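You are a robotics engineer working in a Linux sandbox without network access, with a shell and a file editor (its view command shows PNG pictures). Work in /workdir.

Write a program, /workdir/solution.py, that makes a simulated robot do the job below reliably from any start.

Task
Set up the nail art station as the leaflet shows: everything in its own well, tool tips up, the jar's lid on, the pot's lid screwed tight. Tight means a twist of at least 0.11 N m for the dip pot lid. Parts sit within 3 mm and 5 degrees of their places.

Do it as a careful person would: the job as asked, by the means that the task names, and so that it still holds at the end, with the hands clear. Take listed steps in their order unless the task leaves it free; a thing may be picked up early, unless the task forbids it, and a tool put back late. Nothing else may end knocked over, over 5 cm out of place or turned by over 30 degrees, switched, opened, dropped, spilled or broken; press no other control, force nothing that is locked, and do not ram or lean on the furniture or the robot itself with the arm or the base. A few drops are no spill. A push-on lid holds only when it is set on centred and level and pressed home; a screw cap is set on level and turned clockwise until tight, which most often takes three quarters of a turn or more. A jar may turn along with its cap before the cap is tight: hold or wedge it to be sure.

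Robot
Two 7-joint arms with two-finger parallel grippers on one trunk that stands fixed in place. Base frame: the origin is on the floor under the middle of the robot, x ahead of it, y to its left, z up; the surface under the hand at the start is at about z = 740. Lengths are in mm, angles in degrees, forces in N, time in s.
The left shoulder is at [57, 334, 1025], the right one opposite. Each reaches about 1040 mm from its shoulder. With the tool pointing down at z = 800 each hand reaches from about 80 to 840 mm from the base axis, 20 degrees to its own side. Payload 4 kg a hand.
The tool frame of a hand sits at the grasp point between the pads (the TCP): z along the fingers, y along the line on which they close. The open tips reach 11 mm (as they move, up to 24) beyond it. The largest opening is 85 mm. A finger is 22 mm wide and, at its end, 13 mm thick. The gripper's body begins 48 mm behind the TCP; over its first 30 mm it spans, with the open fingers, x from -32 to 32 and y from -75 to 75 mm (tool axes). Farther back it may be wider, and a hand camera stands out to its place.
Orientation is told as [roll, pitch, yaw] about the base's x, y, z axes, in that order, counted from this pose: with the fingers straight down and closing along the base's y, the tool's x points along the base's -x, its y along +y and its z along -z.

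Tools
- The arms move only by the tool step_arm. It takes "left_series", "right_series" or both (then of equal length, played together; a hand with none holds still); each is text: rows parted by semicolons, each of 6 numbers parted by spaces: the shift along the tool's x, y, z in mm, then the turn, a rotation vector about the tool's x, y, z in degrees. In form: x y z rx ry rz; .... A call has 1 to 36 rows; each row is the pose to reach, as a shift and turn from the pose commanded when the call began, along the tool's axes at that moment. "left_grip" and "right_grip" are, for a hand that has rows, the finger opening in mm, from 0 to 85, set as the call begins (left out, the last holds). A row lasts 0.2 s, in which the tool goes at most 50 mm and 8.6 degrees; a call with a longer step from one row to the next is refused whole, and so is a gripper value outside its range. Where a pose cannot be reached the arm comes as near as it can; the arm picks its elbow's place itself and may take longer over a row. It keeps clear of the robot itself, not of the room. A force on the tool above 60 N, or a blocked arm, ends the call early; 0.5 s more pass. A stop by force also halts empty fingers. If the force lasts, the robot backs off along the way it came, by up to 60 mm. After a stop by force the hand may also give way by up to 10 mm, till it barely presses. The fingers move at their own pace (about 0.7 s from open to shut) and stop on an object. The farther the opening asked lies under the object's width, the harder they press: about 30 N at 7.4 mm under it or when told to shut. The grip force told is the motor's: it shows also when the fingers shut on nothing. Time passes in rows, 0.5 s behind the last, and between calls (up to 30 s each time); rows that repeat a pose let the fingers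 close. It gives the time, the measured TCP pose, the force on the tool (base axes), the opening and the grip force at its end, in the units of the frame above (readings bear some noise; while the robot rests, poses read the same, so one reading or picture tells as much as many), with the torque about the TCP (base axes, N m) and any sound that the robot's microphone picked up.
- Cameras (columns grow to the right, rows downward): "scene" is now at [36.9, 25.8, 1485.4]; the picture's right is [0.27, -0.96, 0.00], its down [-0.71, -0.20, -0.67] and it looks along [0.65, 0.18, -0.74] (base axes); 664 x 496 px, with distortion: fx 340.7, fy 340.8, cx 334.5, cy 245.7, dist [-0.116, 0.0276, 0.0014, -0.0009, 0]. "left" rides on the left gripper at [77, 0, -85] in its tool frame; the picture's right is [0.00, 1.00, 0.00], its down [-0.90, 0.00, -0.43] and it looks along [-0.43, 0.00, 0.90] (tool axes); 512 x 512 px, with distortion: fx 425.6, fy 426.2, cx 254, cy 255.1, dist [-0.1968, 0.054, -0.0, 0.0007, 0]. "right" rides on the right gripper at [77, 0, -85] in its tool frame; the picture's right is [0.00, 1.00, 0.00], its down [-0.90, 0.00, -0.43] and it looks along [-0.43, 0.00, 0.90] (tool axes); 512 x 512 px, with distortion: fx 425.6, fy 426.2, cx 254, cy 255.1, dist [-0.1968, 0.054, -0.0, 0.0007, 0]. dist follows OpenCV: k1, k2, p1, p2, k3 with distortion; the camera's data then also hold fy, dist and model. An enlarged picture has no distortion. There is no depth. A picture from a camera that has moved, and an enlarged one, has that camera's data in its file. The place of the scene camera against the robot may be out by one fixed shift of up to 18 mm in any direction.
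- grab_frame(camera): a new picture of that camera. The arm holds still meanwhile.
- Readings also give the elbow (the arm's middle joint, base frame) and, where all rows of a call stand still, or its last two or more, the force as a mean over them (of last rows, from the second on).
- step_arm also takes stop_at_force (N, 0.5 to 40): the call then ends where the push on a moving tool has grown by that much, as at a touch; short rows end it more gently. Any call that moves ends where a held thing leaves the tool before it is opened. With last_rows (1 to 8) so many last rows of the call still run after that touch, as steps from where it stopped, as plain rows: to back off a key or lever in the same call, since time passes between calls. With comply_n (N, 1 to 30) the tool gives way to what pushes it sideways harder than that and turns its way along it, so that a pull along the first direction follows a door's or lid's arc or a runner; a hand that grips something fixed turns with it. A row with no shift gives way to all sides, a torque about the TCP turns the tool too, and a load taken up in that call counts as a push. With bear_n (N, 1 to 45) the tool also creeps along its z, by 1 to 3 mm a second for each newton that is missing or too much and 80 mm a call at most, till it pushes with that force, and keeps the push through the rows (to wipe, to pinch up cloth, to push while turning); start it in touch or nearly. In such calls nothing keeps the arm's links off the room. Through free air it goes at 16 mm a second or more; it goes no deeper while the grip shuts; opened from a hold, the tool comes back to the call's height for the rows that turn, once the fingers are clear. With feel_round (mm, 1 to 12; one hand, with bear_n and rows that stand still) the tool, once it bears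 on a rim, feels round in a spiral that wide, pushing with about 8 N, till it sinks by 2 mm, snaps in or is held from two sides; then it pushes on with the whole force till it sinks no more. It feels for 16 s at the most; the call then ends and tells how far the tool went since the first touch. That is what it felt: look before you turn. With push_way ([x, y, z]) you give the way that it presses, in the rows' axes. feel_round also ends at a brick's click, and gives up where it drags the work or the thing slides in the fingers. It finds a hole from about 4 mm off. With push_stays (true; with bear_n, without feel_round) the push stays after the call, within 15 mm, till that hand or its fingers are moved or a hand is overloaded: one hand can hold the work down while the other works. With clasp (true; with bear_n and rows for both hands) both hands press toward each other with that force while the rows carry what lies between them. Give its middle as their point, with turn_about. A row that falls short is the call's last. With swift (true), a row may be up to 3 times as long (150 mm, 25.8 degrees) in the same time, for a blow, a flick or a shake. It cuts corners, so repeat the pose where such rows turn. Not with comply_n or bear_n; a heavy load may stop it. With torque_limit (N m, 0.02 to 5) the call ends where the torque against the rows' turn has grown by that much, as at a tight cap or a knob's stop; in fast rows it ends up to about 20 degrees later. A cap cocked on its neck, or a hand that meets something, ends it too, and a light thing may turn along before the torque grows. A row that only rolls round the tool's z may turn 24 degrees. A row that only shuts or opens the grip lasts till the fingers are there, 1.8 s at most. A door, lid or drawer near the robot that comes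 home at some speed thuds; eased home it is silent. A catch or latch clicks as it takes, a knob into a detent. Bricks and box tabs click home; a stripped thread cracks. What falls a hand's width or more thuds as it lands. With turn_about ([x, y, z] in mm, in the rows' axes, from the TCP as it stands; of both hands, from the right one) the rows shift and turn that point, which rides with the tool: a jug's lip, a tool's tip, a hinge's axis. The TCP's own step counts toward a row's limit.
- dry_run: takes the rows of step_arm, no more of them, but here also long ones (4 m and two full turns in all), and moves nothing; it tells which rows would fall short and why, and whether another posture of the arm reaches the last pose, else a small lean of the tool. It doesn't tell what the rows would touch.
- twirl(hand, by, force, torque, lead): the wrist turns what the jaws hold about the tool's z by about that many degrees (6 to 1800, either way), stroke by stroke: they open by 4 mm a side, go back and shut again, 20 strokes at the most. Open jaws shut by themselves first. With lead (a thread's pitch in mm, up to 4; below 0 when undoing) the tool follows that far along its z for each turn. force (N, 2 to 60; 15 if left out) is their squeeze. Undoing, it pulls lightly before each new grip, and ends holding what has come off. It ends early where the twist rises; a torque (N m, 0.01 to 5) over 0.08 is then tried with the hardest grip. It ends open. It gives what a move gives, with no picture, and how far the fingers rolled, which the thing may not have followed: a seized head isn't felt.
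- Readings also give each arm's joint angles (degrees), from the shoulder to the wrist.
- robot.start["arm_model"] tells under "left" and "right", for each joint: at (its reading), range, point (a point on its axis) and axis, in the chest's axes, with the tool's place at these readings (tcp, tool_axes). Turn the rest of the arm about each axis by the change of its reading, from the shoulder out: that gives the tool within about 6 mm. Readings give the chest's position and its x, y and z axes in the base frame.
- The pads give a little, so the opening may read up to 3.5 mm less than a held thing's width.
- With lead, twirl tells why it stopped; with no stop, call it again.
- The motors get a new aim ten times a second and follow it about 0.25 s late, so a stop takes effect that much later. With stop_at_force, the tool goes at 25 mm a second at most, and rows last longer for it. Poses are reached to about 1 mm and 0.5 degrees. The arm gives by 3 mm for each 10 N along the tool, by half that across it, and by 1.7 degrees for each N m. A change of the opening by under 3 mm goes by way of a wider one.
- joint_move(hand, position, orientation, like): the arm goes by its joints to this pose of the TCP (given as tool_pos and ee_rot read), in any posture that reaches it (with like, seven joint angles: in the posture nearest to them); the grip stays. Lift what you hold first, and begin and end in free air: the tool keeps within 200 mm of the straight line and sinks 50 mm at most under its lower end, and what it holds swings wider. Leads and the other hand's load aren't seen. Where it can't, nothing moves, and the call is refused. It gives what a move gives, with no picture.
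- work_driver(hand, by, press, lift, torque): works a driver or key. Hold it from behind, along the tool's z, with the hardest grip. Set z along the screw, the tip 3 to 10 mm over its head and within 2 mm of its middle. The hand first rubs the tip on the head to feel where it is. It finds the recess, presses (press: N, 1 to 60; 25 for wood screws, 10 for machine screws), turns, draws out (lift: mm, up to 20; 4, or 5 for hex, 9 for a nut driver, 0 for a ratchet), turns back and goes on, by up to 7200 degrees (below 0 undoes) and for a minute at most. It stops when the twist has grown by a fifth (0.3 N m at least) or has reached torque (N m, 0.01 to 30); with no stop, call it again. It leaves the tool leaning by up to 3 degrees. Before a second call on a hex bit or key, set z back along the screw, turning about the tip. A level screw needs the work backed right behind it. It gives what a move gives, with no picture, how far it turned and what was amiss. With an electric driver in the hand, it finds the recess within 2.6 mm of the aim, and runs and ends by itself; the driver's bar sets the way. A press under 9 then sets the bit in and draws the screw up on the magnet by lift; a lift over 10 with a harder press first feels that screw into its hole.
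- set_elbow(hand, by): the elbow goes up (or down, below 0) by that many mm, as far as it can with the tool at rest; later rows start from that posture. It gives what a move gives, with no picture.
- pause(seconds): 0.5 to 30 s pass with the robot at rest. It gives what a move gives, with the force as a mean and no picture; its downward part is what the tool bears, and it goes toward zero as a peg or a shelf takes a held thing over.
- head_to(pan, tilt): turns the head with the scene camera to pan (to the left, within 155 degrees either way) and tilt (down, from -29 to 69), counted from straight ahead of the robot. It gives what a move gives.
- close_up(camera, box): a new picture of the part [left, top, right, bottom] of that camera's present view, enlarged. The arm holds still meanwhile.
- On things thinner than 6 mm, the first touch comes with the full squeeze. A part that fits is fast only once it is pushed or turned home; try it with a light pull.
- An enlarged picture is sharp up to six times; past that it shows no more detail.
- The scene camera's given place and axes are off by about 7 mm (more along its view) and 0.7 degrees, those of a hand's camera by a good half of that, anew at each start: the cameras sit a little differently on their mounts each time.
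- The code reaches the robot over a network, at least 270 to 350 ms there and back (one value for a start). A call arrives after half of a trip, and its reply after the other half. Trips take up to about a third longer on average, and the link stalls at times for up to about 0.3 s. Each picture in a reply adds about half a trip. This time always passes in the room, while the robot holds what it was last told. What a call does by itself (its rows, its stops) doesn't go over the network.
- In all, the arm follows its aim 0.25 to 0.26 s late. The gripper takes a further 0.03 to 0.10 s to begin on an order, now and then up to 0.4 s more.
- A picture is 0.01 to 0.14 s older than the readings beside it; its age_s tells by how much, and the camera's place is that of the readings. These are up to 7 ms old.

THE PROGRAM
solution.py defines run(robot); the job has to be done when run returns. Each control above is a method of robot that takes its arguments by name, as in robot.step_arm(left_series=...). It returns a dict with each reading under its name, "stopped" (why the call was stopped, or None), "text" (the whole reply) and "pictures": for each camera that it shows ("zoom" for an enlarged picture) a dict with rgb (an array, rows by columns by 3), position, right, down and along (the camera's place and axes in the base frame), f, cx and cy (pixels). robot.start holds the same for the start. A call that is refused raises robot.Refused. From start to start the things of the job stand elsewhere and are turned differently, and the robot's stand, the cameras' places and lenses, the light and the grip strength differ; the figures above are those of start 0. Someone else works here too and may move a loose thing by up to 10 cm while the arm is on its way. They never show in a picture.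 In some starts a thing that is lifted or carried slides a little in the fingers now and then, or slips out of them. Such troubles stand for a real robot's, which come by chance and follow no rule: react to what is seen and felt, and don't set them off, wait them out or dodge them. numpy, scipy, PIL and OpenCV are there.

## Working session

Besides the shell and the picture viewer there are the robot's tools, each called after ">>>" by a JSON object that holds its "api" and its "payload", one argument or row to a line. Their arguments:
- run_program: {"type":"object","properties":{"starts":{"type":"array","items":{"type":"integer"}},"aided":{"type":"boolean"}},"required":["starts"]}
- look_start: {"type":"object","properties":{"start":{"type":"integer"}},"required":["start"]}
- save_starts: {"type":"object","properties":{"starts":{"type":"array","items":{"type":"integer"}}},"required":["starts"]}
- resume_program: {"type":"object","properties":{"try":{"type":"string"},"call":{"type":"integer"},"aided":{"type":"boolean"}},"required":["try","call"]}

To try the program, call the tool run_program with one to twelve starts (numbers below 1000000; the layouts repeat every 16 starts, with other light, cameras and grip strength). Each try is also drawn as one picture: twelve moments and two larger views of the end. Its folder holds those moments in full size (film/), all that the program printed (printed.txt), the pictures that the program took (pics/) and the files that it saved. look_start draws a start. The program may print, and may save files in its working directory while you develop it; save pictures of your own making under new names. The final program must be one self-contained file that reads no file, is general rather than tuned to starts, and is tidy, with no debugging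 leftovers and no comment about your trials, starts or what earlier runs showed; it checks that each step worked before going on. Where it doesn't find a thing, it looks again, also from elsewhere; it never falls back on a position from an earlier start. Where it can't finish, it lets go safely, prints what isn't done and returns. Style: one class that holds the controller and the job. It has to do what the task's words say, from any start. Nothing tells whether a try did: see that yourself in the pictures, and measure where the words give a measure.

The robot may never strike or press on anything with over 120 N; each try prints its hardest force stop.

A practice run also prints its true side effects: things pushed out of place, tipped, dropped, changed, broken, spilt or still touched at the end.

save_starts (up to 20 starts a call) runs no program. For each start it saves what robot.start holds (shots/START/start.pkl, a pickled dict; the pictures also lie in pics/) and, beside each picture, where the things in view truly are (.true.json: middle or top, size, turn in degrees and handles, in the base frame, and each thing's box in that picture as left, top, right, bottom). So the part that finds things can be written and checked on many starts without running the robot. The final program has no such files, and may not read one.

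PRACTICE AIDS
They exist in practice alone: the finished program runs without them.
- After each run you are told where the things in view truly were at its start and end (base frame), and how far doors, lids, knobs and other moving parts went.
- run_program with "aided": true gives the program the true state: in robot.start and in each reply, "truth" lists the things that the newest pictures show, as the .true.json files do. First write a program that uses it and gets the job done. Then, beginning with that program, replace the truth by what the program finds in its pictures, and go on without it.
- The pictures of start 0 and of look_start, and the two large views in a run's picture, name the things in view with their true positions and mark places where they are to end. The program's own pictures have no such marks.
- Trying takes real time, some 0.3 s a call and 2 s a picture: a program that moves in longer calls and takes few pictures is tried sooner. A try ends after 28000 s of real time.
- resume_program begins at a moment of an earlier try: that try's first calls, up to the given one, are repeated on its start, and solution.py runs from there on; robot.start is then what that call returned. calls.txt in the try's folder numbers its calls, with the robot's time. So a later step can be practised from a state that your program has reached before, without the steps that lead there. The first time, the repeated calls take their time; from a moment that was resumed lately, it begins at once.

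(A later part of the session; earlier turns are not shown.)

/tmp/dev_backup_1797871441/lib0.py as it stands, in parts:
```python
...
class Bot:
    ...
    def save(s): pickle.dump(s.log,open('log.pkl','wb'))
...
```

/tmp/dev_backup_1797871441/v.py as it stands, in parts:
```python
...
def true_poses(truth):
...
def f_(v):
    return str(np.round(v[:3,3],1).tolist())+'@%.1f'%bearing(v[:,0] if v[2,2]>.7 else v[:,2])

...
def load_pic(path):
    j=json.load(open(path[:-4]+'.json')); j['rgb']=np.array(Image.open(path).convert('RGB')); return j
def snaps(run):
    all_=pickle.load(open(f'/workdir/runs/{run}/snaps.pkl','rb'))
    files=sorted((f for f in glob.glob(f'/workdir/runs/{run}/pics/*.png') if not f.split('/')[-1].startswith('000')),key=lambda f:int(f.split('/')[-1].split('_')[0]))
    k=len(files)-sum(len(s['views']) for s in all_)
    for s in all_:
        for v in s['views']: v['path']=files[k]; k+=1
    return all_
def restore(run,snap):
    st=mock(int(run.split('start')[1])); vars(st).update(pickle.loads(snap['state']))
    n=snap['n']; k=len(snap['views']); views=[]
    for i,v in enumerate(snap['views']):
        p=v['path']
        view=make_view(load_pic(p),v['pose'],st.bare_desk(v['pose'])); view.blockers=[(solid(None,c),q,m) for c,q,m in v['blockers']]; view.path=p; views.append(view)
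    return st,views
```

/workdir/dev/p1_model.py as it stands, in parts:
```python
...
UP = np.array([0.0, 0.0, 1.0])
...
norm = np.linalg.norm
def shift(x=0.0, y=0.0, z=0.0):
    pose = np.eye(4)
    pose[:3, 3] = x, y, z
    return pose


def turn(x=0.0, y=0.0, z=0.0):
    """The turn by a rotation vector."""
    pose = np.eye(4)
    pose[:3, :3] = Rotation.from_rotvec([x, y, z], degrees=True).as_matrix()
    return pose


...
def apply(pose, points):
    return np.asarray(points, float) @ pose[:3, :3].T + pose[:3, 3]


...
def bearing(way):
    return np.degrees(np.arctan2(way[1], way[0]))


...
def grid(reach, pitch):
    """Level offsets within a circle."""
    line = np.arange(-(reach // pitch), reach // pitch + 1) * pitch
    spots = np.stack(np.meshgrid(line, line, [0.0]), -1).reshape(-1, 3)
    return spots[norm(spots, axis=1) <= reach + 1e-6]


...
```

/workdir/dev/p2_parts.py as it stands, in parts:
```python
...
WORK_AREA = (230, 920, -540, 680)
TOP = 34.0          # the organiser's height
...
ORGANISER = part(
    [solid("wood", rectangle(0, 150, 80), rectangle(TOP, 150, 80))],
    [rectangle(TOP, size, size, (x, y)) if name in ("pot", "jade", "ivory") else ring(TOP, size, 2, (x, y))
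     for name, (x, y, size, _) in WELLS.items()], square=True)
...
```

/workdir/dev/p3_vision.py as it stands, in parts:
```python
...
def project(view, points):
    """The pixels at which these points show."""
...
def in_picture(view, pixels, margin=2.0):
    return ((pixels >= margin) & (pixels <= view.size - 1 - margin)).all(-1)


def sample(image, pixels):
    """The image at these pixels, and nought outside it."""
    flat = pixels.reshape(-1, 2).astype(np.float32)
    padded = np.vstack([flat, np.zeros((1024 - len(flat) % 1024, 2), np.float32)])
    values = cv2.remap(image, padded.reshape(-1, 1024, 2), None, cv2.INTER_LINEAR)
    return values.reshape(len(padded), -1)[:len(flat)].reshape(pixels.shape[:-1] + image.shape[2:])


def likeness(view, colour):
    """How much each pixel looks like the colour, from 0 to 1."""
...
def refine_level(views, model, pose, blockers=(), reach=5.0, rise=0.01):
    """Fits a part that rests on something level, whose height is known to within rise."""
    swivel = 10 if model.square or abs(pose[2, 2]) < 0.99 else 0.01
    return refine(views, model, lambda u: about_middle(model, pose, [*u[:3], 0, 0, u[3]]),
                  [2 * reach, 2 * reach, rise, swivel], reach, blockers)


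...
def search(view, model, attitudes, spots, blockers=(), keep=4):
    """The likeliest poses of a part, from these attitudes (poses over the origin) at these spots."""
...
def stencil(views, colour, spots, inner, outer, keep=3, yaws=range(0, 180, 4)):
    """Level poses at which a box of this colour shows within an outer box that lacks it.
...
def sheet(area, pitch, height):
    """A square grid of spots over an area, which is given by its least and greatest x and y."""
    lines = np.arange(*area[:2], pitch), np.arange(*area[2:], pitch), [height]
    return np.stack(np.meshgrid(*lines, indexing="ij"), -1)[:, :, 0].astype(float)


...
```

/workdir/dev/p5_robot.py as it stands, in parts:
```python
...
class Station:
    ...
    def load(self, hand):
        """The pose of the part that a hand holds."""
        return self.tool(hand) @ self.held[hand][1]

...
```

>>> {"api": "run_program", "payload": {
  "starts": [192,193,194,195,196,197,198,199,200,202,204,206],
  "aided": true
}}

```text
start 192: the program ran to its end; ended at 971 s after 396 calls; force stops 0; side effects: none; picture: runs/024_start192/film.png
truly, at the start (base frame, mm): desk organiser middle [557.0, 99.0, 757.0], turned -100.0 degrees; amber polish bottle middle [722.0, -94.0, 778.0], turned -38.0 degrees; ivory polish bottle middle [535.0, -231.0, 778.0], turned 176.0 degrees; jade polish bottle middle [463.0, -186.0, 778.0], turned -52.0 degrees; cocoa polish bottle middle [477.0, -115.0, 778.0], turned 53.0 degrees; mixing saucer middle [598.0, -145.0, 749.0], turned 79.0 degrees; dip pot middle [745.0, 239.0, 772.0], turned 168.0 degrees; wipes jar middle [694.0, 526.0, 769.0], turned 154.0 degrees; wipes jar lid middle [743.0, 114.0, 755.0], turned -135.0 degrees; marbling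 tool middle [618.0, 350.0, 758.0], turned -98.0 degrees; striping brush middle [615.0, 310.0, 758.0], turned -98.0 degrees; flat brush middle [622.0, 390.0, 758.0], turned -98.0 degrees; dip pot lid middle [704.0, -207.0, 747.0], turned 166.0 degrees; brush rest middle [606.0, 352.0, 749.0], turned -98.0 degrees; pleated filter middle [598.0, -415.0, 750.0], turned -94.0 degrees; wrist rest middle [483.0, -470.0, 757.0], turned -92.0 degrees
truly, at the end (base frame, mm): desk organiser middle [557.0, 99.0, 757.0], turned -100.0 degrees; amber polish bottle middle [538.0, 222.0, 794.0], turned -4.0 degrees; ivory polish bottle middle [526.0, 170.0, 794.0], turned 170.0 degrees; jade polish bottle middle [518.0, 119.0, 794.0], turned -11.0 degrees; cocoa polish bottle middle [508.0, 67.0, 794.0], turned 58.0 degrees; mixing saucer middle [499.0, 0.0, 776.0], turned -100.0 degrees; dip pot middle [617.0, 199.0, 784.0], turned 79.0 degrees; wipes jar middle [603.0, 123.0, 783.0], turned 128.0 degrees; wipes jar lid middle [602.0, 123.0, 820.0], turned -130.0 degrees; marbling tool middle [594.0, 51.0, 813.0], turned -130.0 degrees; striping brush middle [587.0, 12.0, 816.0], turned -116.0 degrees; flat brush middle [579.0, -28.0, 811.0], turned -100.0 degrees; dip pot lid middle [617.0, 199.0, 814.0], turned 20.0 degrees; wrist rest middle [483.0, -470.0, 757.0], turned -92.0 degrees; teal mailer right front ear middle [465.0, 624.0, 741.0], turned to -0.0 degrees (shut 90.0, open 0.0); teal mailer right inner wall middle [543.0, 554.0, 741.0], turned to -0.0 degrees (shut 90.0, open 0.0)
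truly, parts that move: teal mailer right front ear turns from 90 (shut) to 0 (open) degrees: -0 at the start, -0 to -0 on the way, -0 at the end; teal mailer right inner wall turns from 90 (shut) to 0 (open) degrees: -0 at the start, -0 to -0 on the way, -0 at the end; teal mailer right wall top turns from 90 (shut) to 0 (open) degrees: -0 at the start, -0 to -0 on the way, -0 at the end; teal mailer right lid wing turns from 90 (shut) to 0 (open) degrees: 0 at the start, 0 to 0 on the way, 0 at the end; teal mailer right back ear turns from 90 (shut) to 0 (open) degrees: 0 at the start, 0 to 0 on the way, 0 at the end
The station is set up.

start 193: the program ran to its end; ended at 837 s after 358 calls; force stops 0; side effects: none; picture: runs/024_start193/film.png
truly, at the start (base frame, mm): desk organiser middle [459.0, 51.0, 757.0], turned -85.0 degrees; amber polish bottle middle [448.0, -176.0, 778.0], turned -53.0 degrees; ivory polish bottle middle [623.0, -73.0, 778.0], turned 147.0 degrees; jade polish bottle middle [334.0, -141.0, 778.0], turned -125.0 degrees; cocoa polish bottle middle [631.0, -165.0, 778.0], turned 76.0 degrees; mixing saucer middle [582.0, -281.0, 749.0], turned 25.0 degrees; dip pot middle [626.0, 231.0, 772.0], turned 42.0 degrees; wipes jar middle [347.0, 449.0, 769.0], turned -177.0 degrees; wipes jar lid middle [559.0, 383.0, 755.0], turned 81.0 degrees; marbling tool middle [442.0, 321.0, 758.0], turned -74.0 degrees; striping brush middle [456.0, 283.0, 758.0], turned -74.0 degrees; flat brush middle [429.0, 359.0, 758.0], turned -74.0 degrees; dip pot lid middle [378.0, -253.0, 747.0], turned 118.0 degrees; brush rest middle [430.0, 318.0, 749.0], turned -74.0 degrees; teal mailer right inner wall middle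 [443.0, 505.0, 741.0], turned to -0.0 degrees (shut 90.0, open 0.0); teal mailer right wall top middle [443.0, 535.0, 741.0], turned to -0.0 degrees (shut 90.0, open 0.0)
truly, at the end (base frame, mm): desk organiser middle [459.0, 51.0, 757.0], turned -85.0 degrees; amber polish bottle middle [407.0, 166.0, 794.0], turned -33.0 degrees; ivory polish bottle middle [412.0, 112.0, 794.0], turned -175.0 degrees; jade polish bottle middle [416.0, 61.0, 794.0], turned -85.0 degrees; cocoa polish bottle middle [421.0, 9.0, 794.0], turned 125.0 degrees; mixing saucer middle [429.0, -59.0, 776.0], turned -85.0 degrees; dip pot middle [490.0, 164.0, 784.0], turned -85.0 degrees; wipes jar middle [496.0, 87.0, 783.0], turned 158.0 degrees; wipes jar lid middle [496.0, 87.0, 820.0], turned 72.0 degrees; marbling tool middle [507.0, 16.0, 813.0], turned -113.0 degrees; striping brush middle [511.0, -24.0, 816.0], turned -115.0 degrees; flat brush middle [514.0, -64.0, 811.0], turned -86.0 degrees; dip pot lid middle [490.0, 164.0, 814.0], turned -41.0 degrees; wrist rest middle [383.0, -520.0, 757.0], turned -92.0 degrees; teal mailer right outer wall middle [443.0, 565.0, 741.0], turned to -0.0 degrees (shut 90.0, open 0.0); pleated filter middle [498.0, -580.0, 750.0], turned -85.0 degrees
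truly, parts that move: teal mailer right inner wall turns from 90 (shut) to 0 (open) degrees: -0 at the start, -0 to -0 on the way, -0 at the end; teal mailer right wall top turns from 90 (shut) to 0 (open) degrees: -0 at the start, -0 to -0 on the way, -0 at the end; teal mailer right outer wall turns from 90 (shut) to 0 (open) degrees: -0 at the start, -0 to -0 on the way, -0 at the end; teal mailer right front ear turns from 90 (shut) to 0 (open) degrees: -0 at the start, -0 to -0 on the way, -0 at the end
57 pot it was moved
The station is set up.

start 194: the program ran to its end; ended at 814 s after 337 calls; force stops 0; side effects: none; picture: runs/024_start194/film.png
truly, at the start (base frame, mm): desk organiser middle [504.0, 9.0, 757.0], turned -91.0 degrees; amber polish bottle middle [755.0, -181.0, 778.0], turned -176.0 degrees; ivory polish bottle middle [531.0, -251.0, 778.0], turned -155.0 degrees; jade polish bottle middle [716.0, -257.0, 778.0], turned 152.0 degrees; cocoa polish bottle middle [528.0, -191.0, 778.0], turned -170.0 degrees; mixing saucer middle [708.0, -59.0, 749.0], turned -42.0 degrees; dip pot middle [654.0, 153.0, 772.0], turned -94.0 degrees; wipes jar middle [676.0, 407.0, 769.0], turned -99.0 degrees; wipes jar lid middle [511.0, 414.0, 755.0], turned 14.0 degrees; marbling tool middle [582.0, 293.0, 758.0], turned -57.0 degrees; striping brush middle [607.0, 261.0, 758.0], turned -57.0 degrees; flat brush middle [559.0, 326.0, 758.0], turned -57.0 degrees; dip pot lid middle [452.0, -235.0, 747.0], turned 98.0 degrees; brush rest middle [572.0, 287.0, 749.0], turned -57.0 degrees; teal mailer right inner wall middle [543.0, 505.0, 741.0], turned to -0.0 degrees (shut 90.0, open 0.0); teal mailer right wall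 top middle [543.0, 535.0, 741.0], turned to -0.0 degrees (shut 90.0, open 0.0)
truly, at the end (base frame, mm): desk organiser middle [504.0, 9.0, 757.0], turned -91.0 degrees; amber polish bottle middle [465.0, 127.0, 794.0], turned -119.0 degrees; ivory polish bottle middle [464.0, 74.0, 794.0], turned -91.0 degrees; jade polish bottle middle [462.0, 21.0, 794.0], turned 180.0 degrees; cocoa polish bottle middle [463.0, -30.0, 794.0], turned -171.0 degrees; mixing saucer middle [463.0, -98.0, 776.0], turned -91.0 degrees; dip pot middle [545.0, 118.0, 784.0], turned -91.0 degrees; wipes jar middle [546.0, 40.0, 783.0], turned -129.0 degrees; wipes jar lid middle [545.0, 41.0, 820.0], turned -15.0 degrees; marbling tool middle [549.0, -32.0, 813.0], turned -121.0 degrees; striping brush middle [549.0, -72.0, 816.0], turned -105.0 degrees; flat brush middle [547.0, -112.0, 811.0], turned -92.0 degrees; dip pot lid middle [545.0, 118.0, 814.0], turned -37.0 degrees; wrist rest middle [483.0, -520.0, 757.0], turned -92.0 degrees; teal mailer right front ear middle [465.0, 574.0, 741.0], turned to -0.0 degrees (shut 90.0, open 0.0); teal mailer right outer wall middle [543.0, 566.0, 741.0], turned to -0.0 degrees (shut 90.0, open 0.0)
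truly, parts that move: teal mailer right inner wall turns from 90 (shut) to 0 (open) degrees: -0 at the start, -0 to -0 on the way, -0 at the end; teal mailer right wall top turns from 90 (shut) to 0 (open) degrees: -0 at the start, -0 to -0 on the way, -0 at the end; teal mailer right front ear turns from 90 (shut) to 0 (open) degrees: -0 at the start, -0 to -0 on the way, -0 at the end; teal mailer right outer wall turns from 90 (shut) to 0 (open) degrees: -0 at the start, -0 to -0 on the way, -0 at the end; teal mailer right back ear turns from 90 (shut) to 0 (open) degrees: 0 at the start, 0 to 0 on the way, 0 at the end; teal mailer right lid wing turns from 90 (shut) to 0 (open) degrees: 0 at the start, 0 to 0 on the way, 0 at the end
The station is set up.

start 195: the program ran to its end; ended at 922 s after 407 calls; force stops 0; side effects: none; picture: runs/024_start195/film.png
truly, at the start (base frame, mm): desk organiser middle [394.0, -4.0, 757.0], turned -95.0 degrees; amber polish bottle middle [377.0, -233.0, 778.0], turned -26.0 degrees; ivory polish bottle middle [632.0, -244.0, 778.0], turned 57.0 degrees; jade polish bottle middle [304.0, -255.0, 778.0], turned -116.0 degrees; cocoa polish bottle middle [452.0, -204.0, 778.0], turned -144.0 degrees; mixing saucer middle [528.0, -270.0, 749.0], turned 107.0 degrees; dip pot middle [547.0, 21.0, 772.0], turned 134.0 degrees; wipes jar middle [592.0, 351.0, 769.0], turned -135.0 degrees; wipes jar lid middle [575.0, 196.0, 755.0], turned -127.0 degrees; marbling tool middle [405.0, 296.0, 758.0], turned -58.0 degrees; striping brush middle [429.0, 264.0, 758.0], turned -58.0 degrees; flat brush middle [382.0, 329.0, 758.0], turned -58.0 degrees; dip pot lid middle [707.0, -293.0,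 747.0], turned 179.0 degrees; brush rest middle [395.0, 289.0, 749.0], turned -58.0 degrees; pleated filter middle [448.0, -515.0, 750.0], turned -94.0 degrees; station leaflet middle [766.0, 69.0, 873.0], turned -92.0 degrees
truly, at the end (base frame, mm): desk organiser middle [394.0, -4.0, 757.0], turned -95.0 degrees; amber polish bottle middle [363.0, 117.0, 794.0], turned -1.0 degrees; ivory polish bottle middle [359.0, 64.0, 794.0], turned 174.0 degrees; jade polish bottle middle [354.0, 12.0, 794.0], turned 175.0 degrees; cocoa polish bottle middle [349.0, -40.0, 794.0], turned -124.0 degrees; mixing saucer middle [345.0, -108.0, 776.0], turned -95.0 degrees; dip pot middle [442.0, 102.0, 784.0], turned 85.0 degrees; wipes jar middle [437.0, 24.0, 783.0], turned -171.0 degrees; wipes jar lid middle [436.0, 24.0, 820.0], turned -138.0 degrees; marbling tool middle [436.0, -47.0, 813.0], turned -125.0 degrees; striping brush middle [433.0, -87.0, 816.0], turned -79.0 degrees; flat brush middle [429.0, -128.0, 811.0], turned -94.0 degrees; dip pot lid middle [442.0, 102.0, 814.0], turned 56.0 degrees; pleated filter middle [448.0, -515.0, 750.0], turned -94.0 degrees; teal mailer right back ear middle [471.0, 524.0, 741.0], turned to 0.0 degrees (shut 90.0, open 0.0); pleated filter middle [448.0, -630.0, 750.0], turned -85.0 degrees
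truly, parts that move: teal mailer right back ear turns from 90 (shut) to 0 (open) degrees: 0 at the start, 0 to 0 on the way, 0 at the end; teal mailer back wall turns from 90 (shut) to 0 (open) degrees: -0 at the start, -0 to -0 on the way, -0 at the end; teal mailer right outer wall turns from 90 (shut) to 0 (open) degrees: -0 at the start, -0 to -0 on the way, -0 at the end; teal mailer right lid wing turns from 90 (shut) to 0 (open) degrees: 0 at the start, 0 to 0 on the way, 0 at the end; teal mailer right inner wall turns from 90 (shut) to 0 (open) degrees: -0 at the start, -0 to -0 on the way, -0 at the end; teal mailer right wall top turns from 90 (shut) to 0 (open) degrees: -0 at the start, -0 to -0 on the way, -0 at the end
The station is set up.

start 196: the program ran to its end; ended at 920 s after 405 calls; force stops 0; side effects: none; picture: runs/024_start196/film.png
truly, at the start (base frame, mm): desk organiser middle [443.0, 171.0, 757.0], turned -91.0 degrees; amber polish bottle middle [534.0, -34.0, 778.0], turned -23.0 degrees; ivory polish bottle middle [591.0, 233.0, 778.0], turned -29.0 degrees; jade polish bottle middle [490.0, -189.0, 778.0], turned 67.0 degrees; cocoa polish bottle middle [361.0, -179.0, 778.0], turned 176.0 degrees; mixing saucer middle [574.0, -146.0, 749.0], turned 36.0 degrees; dip pot middle [547.0, 513.0, 772.0], turned 9.0 degrees; wipes jar middle [698.0, 423.0, 769.0], turned 165.0 degrees; wipes jar lid middle [591.0, 45.0, 755.0], turned 27.0 degrees; marbling tool middle [505.0, 407.0, 758.0], turned -73.0 degrees; striping brush middle [520.0, 369.0, 758.0], turned -73.0 degrees; flat brush middle [492.0, 444.0, 758.0], turned -73.0 degrees; dip pot lid middle [611.0, 165.0, 747.0], turned 162.0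 degrees; brush rest middle [494.0, 403.0, 749.0], turned -73.0 degrees; teal mailer right inner wall middle [443.0, 605.0, 741.0], turned to -0.0 degrees (shut 90.0, open 0.0); teal mailer right wall top middle [443.0, 635.0, 741.0], turned to -0.0 degrees (shut 90.0, open 0.0)
truly, at the end (base frame, mm): desk organiser middle [443.0, 171.0, 757.0], turned -91.0 degrees; amber polish bottle middle [404.0, 289.0, 794.0], turned -23.0 degrees; ivory polish bottle middle [403.0, 237.0, 794.0], turned -91.0 degrees; jade polish bottle middle [402.0, 184.0, 794.0], turned 179.0 degrees; cocoa polish bottle middle [401.0, 132.0, 794.0], turned -145.0 degrees; mixing saucer middle [400.0, 65.0, 776.0], turned -91.0 degrees; dip pot middle [485.0, 281.0, 784.0], turned -92.0 degrees; wipes jar middle [485.0, 202.0, 783.0], turned 148.0 degrees; wipes jar lid middle [485.0, 203.0, 820.0], turned 57.0 degrees; marbling tool middle [487.0, 130.0, 813.0], turned -90.0 degrees; striping brush middle [486.0, 90.0, 816.0], turned -106.0 degrees; flat brush middle [485.0, 50.0, 811.0], turned -91.0 degrees; dip pot lid middle [485.0, 281.0, 814.0], turned 26.0 degrees; dust collector case middle [433.0, -670.0, 780.0], turned -90.0 degrees; teal mailer right inner wall middle [443.0, 605.0, 741.0], turned to -0.0 degrees (shut 90.0, open 0.0); pleated filter middle [498.0, -480.0, 750.0], turned -85.0 degrees
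truly, parts that move: teal mailer right inner wall turns from 90 (shut) to 0 (open) degrees: -0 at the start, -0 to -0 on the way, -0 at the end; teal mailer right wall top turns from 90 (shut) to 0 (open) degrees: -0 at the start, -0 to -0 on the way, -0 at the end; teal mailer right outer wall turns from 90 (shut) to 0 (open) degrees: -0 at the start, -0 to -0 on the way, -0 at the end; teal mailer right lid wing turns from 90 (shut) to 0 (open) degrees: 0 at the start, 0 to 0 on the way, 0 at the end
164 cocoa it slipped out of the fingers
208 jade it has swung in the fingers
The station is set up.

start 197: the program ran to its end; ended at 803 s after 334 calls; force stops 0; side effects: none; picture: runs/024_start197/film.png
truly, at the start (base frame, mm): desk organiser middle [382.0, -7.0, 757.0], turned -82.0 degrees; amber polish bottle middle [372.0, -246.0, 778.0], turned 5.0 degrees; ivory polish bottle middle [459.0, -223.0, 778.0], turned -91.0 degrees; jade polish bottle middle [383.0, -309.0, 778.0], turned 145.0 degrees; cocoa polish bottle middle [551.0, -95.0, 778.0], turned 157.0 degrees; mixing saucer middle [535.0, -171.0, 749.0], turned 105.0 degrees; dip pot middle [355.0, 418.0, 772.0], turned -51.0 degrees; wipes jar middle [525.0, 417.0, 769.0], turned 57.0 degrees; wipes jar lid middle [716.0, 223.0, 755.0], turned 53.0 degrees; marbling tool middle [452.0, 284.0, 758.0], turned -121.0 degrees; striping brush middle [434.0, 249.0, 758.0], turned -121.0 degrees; flat brush middle [471.0, 320.0, 758.0], turned -121.0 degrees; dip pot lid middle [555.0, 39.0, 747.0], turned -154.0 degrees; brush rest middle [442.0, 291.0, 749.0], turned -121.0 degrees; teal mailer right inner wall middle [393.0, 505.0, 741.0], turned to -0.0 degrees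 (shut 90.0, open 0.0); station leaflet middle [753.0, -86.0, 873.0], turned -81.0 degrees
truly, at the end (base frame, mm): desk organiser middle [382.0, -7.0, 757.0], turned -82.0 degrees; amber polish bottle middle [324.0, 104.0, 794.0], turned 43.0 degrees; ivory polish bottle middle [331.0, 51.0, 794.0], turned 9.0 degrees; jade polish bottle middle [339.0, 0.0, 794.0], turned -172.0 degrees; cocoa polish bottle middle [346.0, -51.0, 794.0], turned 150.0 degrees; mixing saucer middle [358.0, -118.0, 776.0], turned -82.0 degrees; dip pot middle [405.0, 108.0, 784.0], turned -81.0 degrees; wipes jar middle [417.0, 31.0, 783.0], turned 19.0 degrees; wipes jar lid middle [416.0, 31.0, 820.0], turned 45.0 degrees; marbling tool middle [432.0, -39.0, 813.0], turned -112.0 degrees; striping brush middle [437.0, -79.0, 816.0], turned -97.0 degrees; flat brush middle [444.0, -119.0, 811.0], turned -82.0 degrees; dip pot lid middle [405.0, 108.0, 814.0], turned 63.0 degrees; teal mailer right back ear middle [471.0, 574.0, 741.0], turned to 0.0 degrees (shut 90.0, open 0.0); pleated filter middle [448.0, -580.0, 750.0], turned -85.0 degrees; teal mailer right outer wall middle [393.0, 565.0, 741.0], turned to -0.0 degrees (shut 90.0, open 0.0)
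truly, parts that move: teal mailer right inner wall turns from 90 (shut) to 0 (open) degrees: -0 at the start, -0 to -0 on the way, -0 at the end; teal mailer right back ear turns from 90 (shut) to 0 (open) degrees: 0 at the start, 0 to 0 on the way, 0 at the end; teal mailer right outer wall turns from 90 (shut) to 0 (open) degrees: -0 at the start, -0 to -0 on the way, -0 at the end; teal mailer right wall top turns from 90 (shut) to 0 (open) degrees: -0 at the start, -0 to -0 on the way, -0 at the end
The station is set up.

start 198: the program ran to its end; ended at 1177 s after 485 calls; force stops 0; side effects: none; picture: runs/024_start198/film.png
truly, at the start (base frame, mm): desk organiser middle [498.0, 90.0, 757.0], turned -90.0 degrees; amber polish bottle middle [373.0, 14.0, 778.0], turned 39.0 degrees; ivory polish bottle middle [668.0, -253.0, 778.0], turned -107.0 degrees; jade polish bottle middle [659.0, -21.0, 778.0], turned -57.0 degrees; cocoa polish bottle middle [714.0, 40.0, 778.0], turned -97.0 degrees; mixing saucer middle [678.0, -145.0, 749.0], turned -104.0 degrees; dip pot middle [709.0, 231.0, 772.0], turned -23.0 degrees; wipes jar middle [676.0, 404.0, 769.0], turned 134.0 degrees; wipes jar lid middle [672.0, 119.0, 755.0], turned 22.0 degrees; marbling tool middle [503.0, 392.0, 758.0], turned -99.0 degrees; striping brush middle [500.0, 352.0, 758.0], turned -99.0 degrees; flat brush middle [508.0, 431.0, 758.0], turned -99.0 degrees; dip pot lid middle [509.0, -211.0, 747.0], turned 158.0 degrees; brush rest middle [492.0, 394.0, 749.0], turned -99.0 degrees; pleated filter middle [548.0, -415.0, 750.0], turned -94.0 degrees; teal mailer right inner wall middle [493.0, 554.0, 741.0], turned to -0.0 degrees (shut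 90.0, open 0.0)
truly, at the end (base frame, mm): desk organiser middle [498.0, 90.0, 757.0], turned -90.0 degrees; amber polish bottle middle [457.0, 207.0, 794.0], turned 43.0 degrees; ivory polish bottle middle [457.0, 155.0, 794.0], turned 0.0 degrees; jade polish bottle middle [457.0, 103.0, 794.0], turned -1.0 degrees; cocoa polish bottle middle [455.0, 50.0, 794.0], turned -81.0 degrees; mixing saucer middle [459.0, -18.0, 776.0], turned -90.0 degrees; dip pot middle [537.0, 200.0, 784.0], turned -90.0 degrees; wipes jar middle [538.0, 122.0, 783.0], turned 103.0 degrees; wipes jar lid middle [537.0, 122.0, 820.0], turned 22.0 degrees; marbling tool middle [543.0, 50.0, 813.0], turned -120.0 degrees; striping brush middle [543.0, 10.0, 816.0], turned -105.0 degrees; flat brush middle [543.0, -30.0, 811.0], turned -90.0 degrees; dip pot lid middle [537.0, 200.0, 814.0], turned 19.0 degrees; wrist rest middle [433.0, -470.0, 757.0], turned -92.0 degrees; teal mailer right inner wall middle [493.0, 554.0, 741.0], turned to -0.0 degrees (shut 90.0, open 0.0); teal mailer right wall top middle [493.0, 585.0, 741.0], turned to -0.0 degrees (shut 90.0, open 0.0)
truly, parts that move: teal mailer right inner wall turns from 90 (shut) to 0 (open) degrees: -0 at the start, -0 to -0 on the way, -0 at the end; teal mailer right wall top turns from 90 (shut) to 0 (open) degrees: -0 at the start, -0 to -0 on the way, -0 at the end; teal mailer right outer wall turns from 90 (shut) to 0 (open) degrees: -0 at the start, -0 to -0 on the way, -0 at the end; teal mailer right lid wing turns from 90 (shut) to 0 (open) degrees: 0 at the start, 0 to 0 on the way, 0 at the end
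155 saucer it slipped out of the fingers
193 saucer it slipped out of the fingers
212 saucer it slipped out of the fingers
The station is set up.

start 199: the program ran to its end; ended at 26 s after 14 calls; force stops 0; side effects: none; picture: runs/024_start199/film.png
truly, at the start (base frame, mm): desk organiser middle [439.0, 12.0, 757.0], turned -92.0 degrees; amber polish bottle middle [450.0, -282.0, 778.0], turned 170.0 degrees; ivory polish bottle middle [453.0, -194.0, 778.0], turned 138.0 degrees; jade polish bottle middle [335.0, -182.0, 778.0], turned 85.0 degrees; cocoa polish bottle middle [649.0, -160.0, 778.0], turned 26.0 degrees; mixing saucer middle [597.0, -16.0, 749.0], turned -110.0 degrees; dip pot middle [628.0, 311.0, 772.0], turned 13.0 degrees; wipes jar middle [585.0, 438.0, 769.0], turned 137.0 degrees; wipes jar lid middle [330.0, 241.0, 755.0], turned -110.0 degrees; marbling tool middle [494.0, 270.0, 758.0], turned -64.0 degrees; striping brush middle [514.0, 236.0, 758.0], turned -64.0 degrees; flat brush middle [475.0, 306.0, 758.0], turned -64.0 degrees; dip pot lid middle [350.0, -257.0, 747.0], turned -97.0 degrees; brush rest middle [483.0, 265.0, 749.0], turned -64.0 degrees; teal mailer right inner wall middle [443.0, 505.0, 741.0], turned to -0.0 degrees (shut 90.0, open 0.0); teal mailer right wall top middle [443.0, 535.0, 741.0], turned to -0.0 degrees (shut 90.0, open 0.0)
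truly, at the end (base frame, mm): desk organiser middle [439.0, 12.0, 757.0], turned -92.0 degrees; amber polish bottle middle [450.0, -282.0, 778.0], turned 170.0 degrees; ivory polish bottle middle [453.0, -194.0, 778.0], turned 138.0 degrees; jade polish bottle middle [335.0, -182.0, 778.0], turned 85.0 degrees; cocoa polish bottle middle [649.0, -160.0, 778.0], turned 26.0 degrees; mixing saucer middle [597.0, -16.0, 749.0], turned -110.0 degrees; dip pot middle [628.0, 311.0, 772.0], turned 13.0 degrees; wipes jar middle [585.0, 438.0, 769.0], turned 137.0 degrees; wipes jar lid middle [330.0, 241.0, 755.0], turned -110.0 degrees; marbling tool middle [494.0, 270.0, 758.0], turned -64.0 degrees; striping brush middle [514.0, 236.0, 758.0], turned -64.0 degrees; flat brush middle [475.0, 306.0, 758.0], turned -64.0 degrees; dip pot lid middle [350.0, -257.0, 747.0], turned -97.0 degrees; wrist rest middle [383.0, -520.0, 757.0], turned -92.0 degrees; pleated filter middle [498.0, -580.0, 750.0], turned -85.0 degrees; teal mailer right outer wall middle [443.0, 565.0, 741.0], turned to -0.0 degrees (shut 90.0, open 0.0)
truly, parts that move: teal mailer right inner wall turns from 90 (shut) to 0 (open) degrees: -0 at the start, -0 to -0 on the way, -0 at the end; teal mailer right wall top turns from 90 (shut) to 0 (open) degrees: -0 at the start, -0 to -0 on the way, -0 at the end; teal mailer right outer wall turns from 90 (shut) to 0 (open) degrees: -0 at the start, -0 to -0 on the way, -0 at the end
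6 the organiser was not found
10 the organiser was not found
14 the organiser was not found
Not done: jar, pot, jar lid, pot lid, saucer, cocoa, jade, ivory, amber, flat brush, striping brush, marbling tool.

start 200: the program ran to its end; ended at 850 s after 367 calls; force stops 0; side effects: none; picture: runs/024_start200/film.png
truly, at the start (base frame, mm): desk organiser middle [517.0, 100.0, 757.0], turned 0.0 degrees; amber polish bottle middle [383.0, -105.0, 778.0], turned 163.0 degrees; ivory polish bottle middle [567.0, -58.0, 778.0], turned 36.0 degrees; jade polish bottle middle [652.0, -161.0, 778.0], turned -123.0 degrees; cocoa polish bottle middle [505.0, -233.0, 778.0], turned 92.0 degrees; mixing saucer middle [486.0, -158.0, 749.0], turned 24.0 degrees; dip pot middle [682.0, 277.0, 772.0], turned 38.0 degrees; wipes jar middle [852.0, 305.0, 769.0], turned 9.0 degrees; wipes jar lid middle [582.0, 403.0, 755.0], turned 10.0 degrees; marbling tool middle [429.0, 305.0, 758.0], turned -85.0 degrees; striping brush middle [436.0, 266.0, 758.0], turned -85.0 degrees; flat brush middle [423.0, 345.0, 758.0], turned -85.0 degrees; dip pot lid middle [612.0, -258.0, 747.0], turned 119.0 degrees; brush rest middle [417.0, 304.0, 749.0], turned -85.0 degrees; teal mailer right inner wall middle [493.0, 504.0, 741.0], turned to -0.0 degrees (shut 90.0, open 0.0); teal mailer right wall top middle [493.0, 535.0, 741.0], turned to -0.0 degrees (shut 90.0, open 0.0)
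truly, at the end (base frame, mm): desk organiser middle [517.0, 100.0, 757.0], turned 0.0 degrees; amber polish bottle middle [399.0, 57.0, 794.0], turned 173.0 degrees; ivory polish bottle middle [453.0, 59.0, 794.0], turned 0.0 degrees; jade polish bottle middle [506.0, 57.0, 794.0], turned -180.0 degrees; cocoa polish bottle middle [557.0, 59.0, 794.0], turned 137.0 degrees; mixing saucer middle [625.0, 60.0, 776.0], turned 0.0 degrees; dip pot middle [407.0, 140.0, 784.0], turned 1.0 degrees; wipes jar middle [485.0, 139.0, 783.0], turned 116.0 degrees; wipes jar lid middle [485.0, 139.0, 820.0], turned -18.0 degrees; marbling tool middle [557.0, 145.0, 813.0], turned -15.0 degrees; striping brush middle [597.0, 145.0, 816.0], turned -15.0 degrees; flat brush middle [636.0, 145.0, 811.0], turned -1.0 degrees; dip pot lid middle [407.0, 140.0, 814.0], turned 16.0 degrees; wrist rest middle [433.0, -520.0, 757.0], turned -92.0 degrees; teal mailer right outer wall middle [493.0, 565.0, 741.0], turned to -0.0 degrees (shut 90.0, open 0.0); teal mailer right wall top middle [493.0, 535.0, 741.0], turned to -0.0 degrees (shut 90.0, open 0.0)
truly, parts that move: teal mailer right inner wall turns from 90 (shut) to 0 (open) degrees: -0 at the start, -0 to -0 on the way, -0 at the end; teal mailer right wall top turns from 90 (shut) to 0 (open) degrees: -0 at the start, -0 to -0 on the way, -0 at the end; teal mailer right outer wall turns from 90 (shut) to 0 (open) degrees: -0 at the start, -0 to -0 on the way, -0 at the end; teal mailer right front ear turns from 90 (shut) to 0 (open) degrees: -0 at the start, -0 to -0 on the way, -0 at the end; teal mailer right back ear turns from 90 (shut) to 0 (open) degrees: 0 at the start, 0 to 0 on the way, 0 at the end
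94 pot lid it was moved
The station is set up.

start 202: the program ran to its end; ended at 875 s after 380 calls; force stops 0; side effects: none; picture: runs/024_start202/film.png
truly, at the start (base frame, mm): desk organiser middle [501.0, 65.0, 757.0], turned -89.0 degrees; amber polish bottle middle [732.0, -230.0, 778.0], turned 64.0 degrees; ivory polish bottle middle [413.0, -289.0, 778.0], turned 72.0 degrees; jade polish bottle middle [363.0, 57.0, 778.0], turned -122.0 degrees; cocoa polish bottle middle [658.0, -25.0, 778.0], turned -76.0 degrees; mixing saucer middle [443.0, -180.0, 749.0], turned -85.0 degrees; dip pot middle [679.0, -106.0, 772.0], turned 99.0 degrees; wipes jar middle [669.0, 431.0, 769.0], turned -115.0 degrees; wipes jar lid middle [543.0, -188.0, 755.0], turned -164.0 degrees; marbling tool middle [537.0, 301.0, 758.0], turned -95.0 degrees; striping brush middle [536.0, 261.0, 758.0], turned -95.0 degrees; flat brush middle [539.0, 341.0, 758.0], turned -95.0 degrees; dip pot lid middle [531.0, -278.0, 747.0], turned 173.0 degrees; brush rest middle [525.0, 302.0, 749.0], turned -95.0 degrees
truly, at the end (base frame, mm): desk organiser middle [501.0, 65.0, 757.0], turned -89.0 degrees; amber polish bottle middle [456.0, 181.0, 794.0], turned 95.0 degrees; ivory polish bottle middle [457.0, 128.0, 794.0], turned -179.0 degrees; jade polish bottle middle [460.0, 75.0, 794.0], turned -88.0 degrees; cocoa polish bottle middle [459.0, 25.0, 794.0], turned -44.0 degrees; mixing saucer middle [464.0, -44.0, 776.0], turned -88.0 degrees; dip pot middle [538.0, 176.0, 784.0], turned 92.0 degrees; wipes jar middle [540.0, 99.0, 783.0], turned -145.0 degrees; wipes jar lid middle [540.0, 99.0, 820.0], turned -148.0 degrees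; marbling tool middle [547.0, 26.0, 813.0], turned -119.0 degrees; striping brush middle [547.0, -14.0, 816.0], turned -104.0 degrees; flat brush middle [548.0, -54.0, 811.0], turned 90.0 degrees; dip pot lid middle [538.0, 176.0, 814.0], turned 12.0 degrees; wrist rest middle [433.0, -520.0, 757.0], turned -92.0 degrees; teal mailer right outer wall middle [493.0, 565.0, 741.0], turned to -0.0 degrees (shut 90.0, open 0.0); teal mailer right wall top middle [493.0, 535.0, 741.0], turned to -0.0 degrees (shut 90.0, open 0.0)
truly, parts that move: teal mailer right outer wall turns from 90 (shut) to 0 (open) degrees: -0 at the start, -0 to -0 on the way, -0 at the end; teal mailer right wall top turns from 90 (shut) to 0 (open) degrees: -0 at the start, -0 to -0 on the way, -0 at the end; teal mailer right front ear turns from 90 (shut) to 0 (open) degrees: -0 at the start, -0 to -0 on the way, -0 at the end; teal mailer right lid wing turns from 90 (shut) to 0 (open) degrees: 0 at the start, 0 to 0 on the way, 0 at the end; teal mailer right back ear turns from 90 (shut) to 0 (open) degrees: 0 at the start, 0 to 0 on the way, 0 at the end; teal mailer right inner wall turns from 90 (shut) to 0 (open) degrees: -0 at the start, -0 to -0 on the way, -0 at the end
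The station is set up.

start 204: the program ran to its end; ended at 913 s after 378 calls; force stops 0; side effects: none; picture: runs/024_start204/film.png
truly, at the start (base frame, mm): desk organiser middle [522.0, 96.0, 757.0], turned -84.0 degrees; amber polish bottle middle [457.0, -156.0, 778.0], turned 74.0 degrees; ivory polish bottle middle [420.0, -243.0, 778.0], turned 159.0 degrees; jade polish bottle middle [620.0, -171.0, 778.0], turned 1.0 degrees; cocoa polish bottle middle [659.0, 42.0, 778.0], turned -119.0 degrees; mixing saucer middle [540.0, -133.0, 749.0], turned 96.0 degrees; dip pot middle [713.0, 210.0, 772.0], turned -145.0 degrees; wipes jar middle [709.0, 491.0, 769.0], turned -22.0 degrees; wipes jar lid middle [698.0, -111.0, 755.0], turned -134.0 degrees; marbling tool middle [528.0, 363.0, 758.0], turned -76.0 degrees; striping brush middle [541.0, 325.0, 758.0], turned -76.0 degrees; flat brush middle [517.0, 402.0, 758.0], turned -76.0 degrees; dip pot lid middle [825.0, -147.0, 747.0], turned 107.0 degrees; brush rest middle [517.0, 361.0, 749.0], turned -76.0 degrees; pleated filter middle [548.0, -415.0, 750.0], turned -94.0 degrees; wrist rest middle [433.0, -470.0, 757.0], turned -92.0 degrees
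truly, at the end (base frame, mm): desk organiser middle [522.0, 96.0, 757.0], turned -84.0 degrees; amber polish bottle middle [468.0, 209.0, 794.0], turned 49.0 degrees; ivory polish bottle middle [474.0, 156.0, 794.0], turned -175.0 degrees; jade polish bottle middle [480.0, 104.0, 794.0], turned 94.0 degrees; cocoa polish bottle middle [485.0, 52.0, 794.0], turned -143.0 degrees; mixing saucer middle [494.0, -15.0, 776.0], turned -85.0 degrees; dip pot middle [550.0, 210.0, 784.0], turned 96.0 degrees; wipes jar middle [560.0, 132.0, 783.0], turned -46.0 degrees; wipes jar lid middle [560.0, 131.0, 820.0], turned -99.0 degrees; marbling tool middle [571.0, 60.0, 813.0], turned -115.0 degrees; striping brush middle [575.0, 21.0, 816.0], turned -99.0 degrees; flat brush middle [579.0, -19.0, 811.0], turned -85.0 degrees; dip pot lid middle [550.0, 210.0, 814.0], turned -96.0 degrees; wrist rest middle [433.0, -470.0, 757.0], turned -92.0 degrees; teal mailer right inner wall middle [493.0, 554.0, 741.0], turned to -0.0 degrees (shut 90.0, open 0.0); teal mailer right wall top middle [493.0, 585.0, 741.0], turned to -0.0 degrees (shut 90.0, open 0.0)
truly, parts that move: teal mailer right inner wall turns from 90 (shut) to 0 (open) degrees: -0 at the start, -0 to -0 on the way, -0 at the end; teal mailer right wall top turns from 90 (shut) to 0 (open) degrees: -0 at the start, -0 to -0 on the way, -0 at the end; teal mailer right outer wall turns from 90 (shut) to 0 (open) degrees: -0 at the start, -0 to -0 on the way, -0 at the end; teal mailer right lid wing turns from 90 (shut) to 0 (open) degrees: 0 at the start, 0 to 0 on the way, 0 at the end; teal mailer right back ear turns from 90 (shut) to 0 (open) degrees: 0 at the start, 0 to 0 on the way, 0 at the end
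68 jar lid it was moved
The station is set up.

start 206: the program ran to its end; ended at 1122 s after 509 calls; force stops 0; side effects: none; picture: runs/024_start206/film.png
truly, at the start (base frame, mm): desk organiser middle [598.0, 140.0, 757.0], turned -90.0 degrees; amber polish bottle middle [465.0, 42.0, 778.0], turned 136.0 degrees; ivory polish bottle middle [592.0, -138.0, 778.0], turned 167.0 degrees; jade polish bottle middle [600.0, -72.0, 778.0], turned -99.0 degrees; cocoa polish bottle middle [717.0, 119.0, 778.0], turned -94.0 degrees; mixing saucer middle [670.0, -68.0, 749.0], turned 28.0 degrees; dip pot middle [780.0, 201.0, 772.0], turned 153.0 degrees; wipes jar middle [673.0, 522.0, 769.0], turned 157.0 degrees; wipes jar lid middle [783.0, 329.0, 755.0], turned 115.0 degrees; marbling tool middle [546.0, 414.0, 758.0], turned -88.0 degrees; striping brush middle [551.0, 374.0, 758.0], turned -88.0 degrees; flat brush middle [544.0, 454.0, 758.0], turned -88.0 degrees; dip pot lid middle [672.0, -179.0, 747.0], turned 120.0 degrees; brush rest middle [534.0, 414.0, 749.0], turned -88.0 degrees; pleated filter middle [648.0, -365.0, 750.0], turned -94.0 degrees; wrist rest middle [533.0, -420.0, 757.0], turned -92.0 degrees
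truly, at the end (base frame, mm): desk organiser middle [598.0, 140.0, 757.0], turned -90.0 degrees; amber polish bottle middle [557.0, 258.0, 794.0], turned 95.0 degrees; ivory polish bottle middle [556.0, 204.0, 794.0], turned -90.0 degrees; jade polish bottle middle [557.0, 152.0, 794.0], turned 180.0 degrees; cocoa polish bottle middle [557.0, 100.0, 794.0], turned -124.0 degrees; mixing saucer middle [558.0, 33.0, 776.0], turned -90.0 degrees; dip pot middle [639.0, 249.0, 784.0], turned 90.0 degrees; wipes jar middle [638.0, 171.0, 783.0], turned 138.0 degrees; wipes jar lid middle [638.0, 172.0, 820.0], turned 119.0 degrees; marbling tool middle [643.0, 100.0, 813.0], turned -60.0 degrees; striping brush middle [643.0, 59.0, 816.0], turned -78.0 degrees; flat brush middle [643.0, 20.0, 811.0], turned 90.0 degrees; dip pot lid middle [639.0, 249.0, 814.0], turned -31.0 degrees; dust collector case middle [583.0, -670.0, 780.0], turned -90.0 degrees; teal mailer right front ear middle [515.0, 674.0, 741.0], turned to -0.0 degrees (shut 90.0, open 0.0); wrist rest middle [533.0, -420.0, 757.0], turned -92.0 degrees
truly, parts that move: teal mailer right front ear turns from 90 (shut) to 0 (open) degrees: -0 at the start, -0 to -0 on the way, -0 at the end; teal mailer right inner wall turns from 90 (shut) to 0 (open) degrees: -0 at the start, -0 to -0 on the way, -0 at the end; teal mailer right back ear turns from 90 (shut) to 0 (open) degrees: 0 at the start, 0 to 0 on the way, 0 at the end; teal mailer right outer wall turns from 90 (shut) to 0 (open) degrees: -0 at the start, -0 to -0 on the way, -0 at the end; teal mailer right wall top turns from 90 (shut) to 0 (open) degrees: -0 at the start, -0 to -0 on the way, -0 at the end
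The station is set up.
```

```bash
cd /workdir/dev; grep -hE ' spin | spun ' ../runs/024_*/trace.txt | cut -d' ' -f4- | tr '\n' ';'; echo; ls ../runs/024_start199/pics | head -30; cat > t43.py <<'EOF'
exec(open('v.py').read())
run='024_start199'; S=snaps(run); st,vs=restore(run,S[0])
ims=[load_pic(v.path)['rgb'] for v in vs]; print([i.shape for i in ims],[v.level for v in vs])
Image.fromarray(np.vstack([np.hstack([i[:420,:664] for i in ims]),np.hstack([np.dstack([(likeness(v,'wood')[:420,:664]*255).astype(np.uint8)]*3) for v in vs])])).resize((1500,int(840*1500/sum(min(i.shape[1],664) for i in ims)))).save('/tmp/a.png')
EOF
python3 t43.py
```

```text
spun 15;spin -15.12 true -14.20;spin 0.59 true 0.74;spun 6;spin -6.86 true -6.07;spin -1.92 true -1.07;spun 85;spin -85.22 true -85.27;spin -0.02 true -1.16;spun -6;spin 6.80 true 6.94;spin 0.76 true 0.91;spun -6;spin 5.19 true 5.64;spin -0.03 true -0.41;spun -6;spin 5.51 true 5.94;spin 1.33 true -0.14;spun -15;spin 15.32 true 15.09;spin -1.13 true 0.21;spun 6;spin -5.79 true -6.87;spin 0.18 true -0.81;spun -40;spin 41.95 true 40.69;spin -1.39 true -1.35;spun 85;spin -84.97 true -84.70;spin -0.28 true -0.66;spun 40;spin -39.60 true -39.51;spin 0.14 true 0.48;
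000_left.json
000_left.png
000_right.json
000_right.png
000_scene.json
000_scene.png
006_zoom.json
006_zoom.png
007_zoom.json
007_zoom.png
008_zoom.json
008_zoom.png
011_zoom.json
011_zoom.png
012_zoom.json
012_zoom.png
013_zoom.json
013_zoom.png
015_zoom.json
015_zoom.png
016_zoom.json
016_zoom.png
018_zoom.json
018_zoom.png
[(498, 664, 3), (498, 664, 3), (498, 664, 3)] [np.float32(102.04733), np.float32(88.479256), np.float32(64.83051)]
```

View /tmp/a.png

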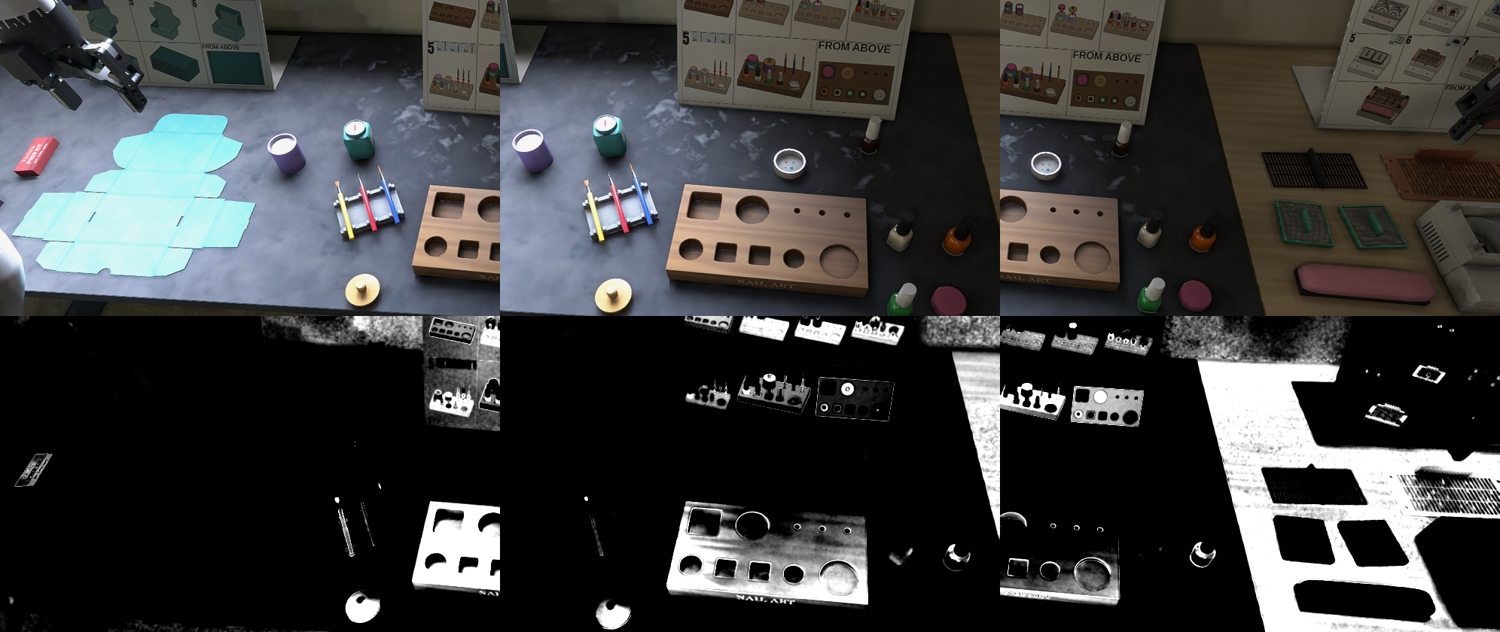

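```bash
cd /workdir/dev; ls ../shots | sort -n | tr '\n' ' '; df -h /workdir | tail -1; cat > t43.py <<'EOF'
exec(open('v.py').read())
run='024_start199'; S=snaps(run); st,vs=restore(run,S[0])
T=true_poses(json.load(open('/workdir/shots/7/pics/000_scene.true.json'))) if 0 else None
org=shift(439,12,740)@turn(z=-92)
pts=apply(org,[(x,y,TOP) for x in (-140,-70,0,70,140) for y in (0,)])
for v in vs:
    px=project(v,pts); ok=in_picture(v,px)
    print('level %.0f'%v.level,'gain',(sample(cv2.cvtColor(v.hsv,cv2.COLOR_HSV2RGB),px[ok])/sample(v.rgb,px[ok])).mean(0).round(2)); print(np.c_[sample(v.rgb,px[ok]),sample(v.hsv,px[ok])].round(2))
box=np.array([-150,150,-80,80])
for rough in stencil(vs,"wood",sheet(WORK_AREA,5,st.desk+TOP),box,box+[-30,30,-30,30]):
    view=min(vs,key=lambda view:norm(project(view,rough[:3,3])-view.size/2))
    att=[turn(z=bearing(rough[:,0])+y) for y in (-2,0,2,178,180,182)]
    print('rough',f_(rough))
    for pose in search(view,ORGANISER,att,grid(24,3)+rough[:3,3]-TOP*UP,keep=3):
        f=refine_level([view],ORGANISER,pose,[],reach=4,rise=3); print('  ',f_(f.pose),round(f.score,2),round(f.support,2))
EOF
python3 t43.py
```

```text
0 1 2 3 4 5 6 7 8 9 10 11 12 13 14 15 /dev/vda        252G  8.3G   73G  11% /
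level 102 gain [1.06 1.02 0.93]
[[9.0030e+01 9.5620e+01 1.1302e+02 2.2966e+02 9.0000e-02 1.0484e+02]
 [1.9731e+02 1.6547e+02 1.4271e+02 2.7920e+01 3.7000e-01 2.0996e+02]]
level 88 gain [0.98 1.   1.02]
[[ 91.11  97.13 114.42 223.06   0.24 117.08]
 [201.49 169.57 146.16  25.02   0.24 197.19]
 [172.92 146.21 127.47  24.2    0.23 169.23]
 [136.77 114.36  99.03  23.84   0.24 133.85]
 [105.67  86.43  73.29  23.99   0.27 103.42]]
level 65 gain [0.95 0.98 1.09]
[[1.7605e+02 1.4889e+02 1.3025e+02 1.0680e+01 1.5000e-01 1.6637e+02]
 [1.3887e+02 1.1551e+02 1.0059e+02 1.0740e+01 1.7000e-01 1.3124e+02]
 [1.0818e+02 8.7570e+01 7.5110e+01 1.2270e+01 2.0000e-01 1.0223e+02]]
rough [770.0, -450.0, 774.0]@0.0
   [786.9, -465.5, 740.0]@179.7 0.26 0.18
   [786.8, -465.5, 740.0]@-0.3 0.26 0.18
   [759.1, -465.5, 739.6]@179.7 0.24 0.19
rough [430.0, -5.0, 774.0]@84.0
   [439.5, -4.3, 741.6]@-92.8 0.49 0.98
   [440.5, -4.4, 742.1]@86.8 0.34 0.44
rough [410.0, -445.0, 774.0]@176.0
   [403.8, -463.3, 740.3]@-0.4 0.3 0.25
   [404.0, -463.1, 740.2]@179.7 0.28 0.22
   [426.1, -463.8, 739.1]@179.7 0.28 0.26
```

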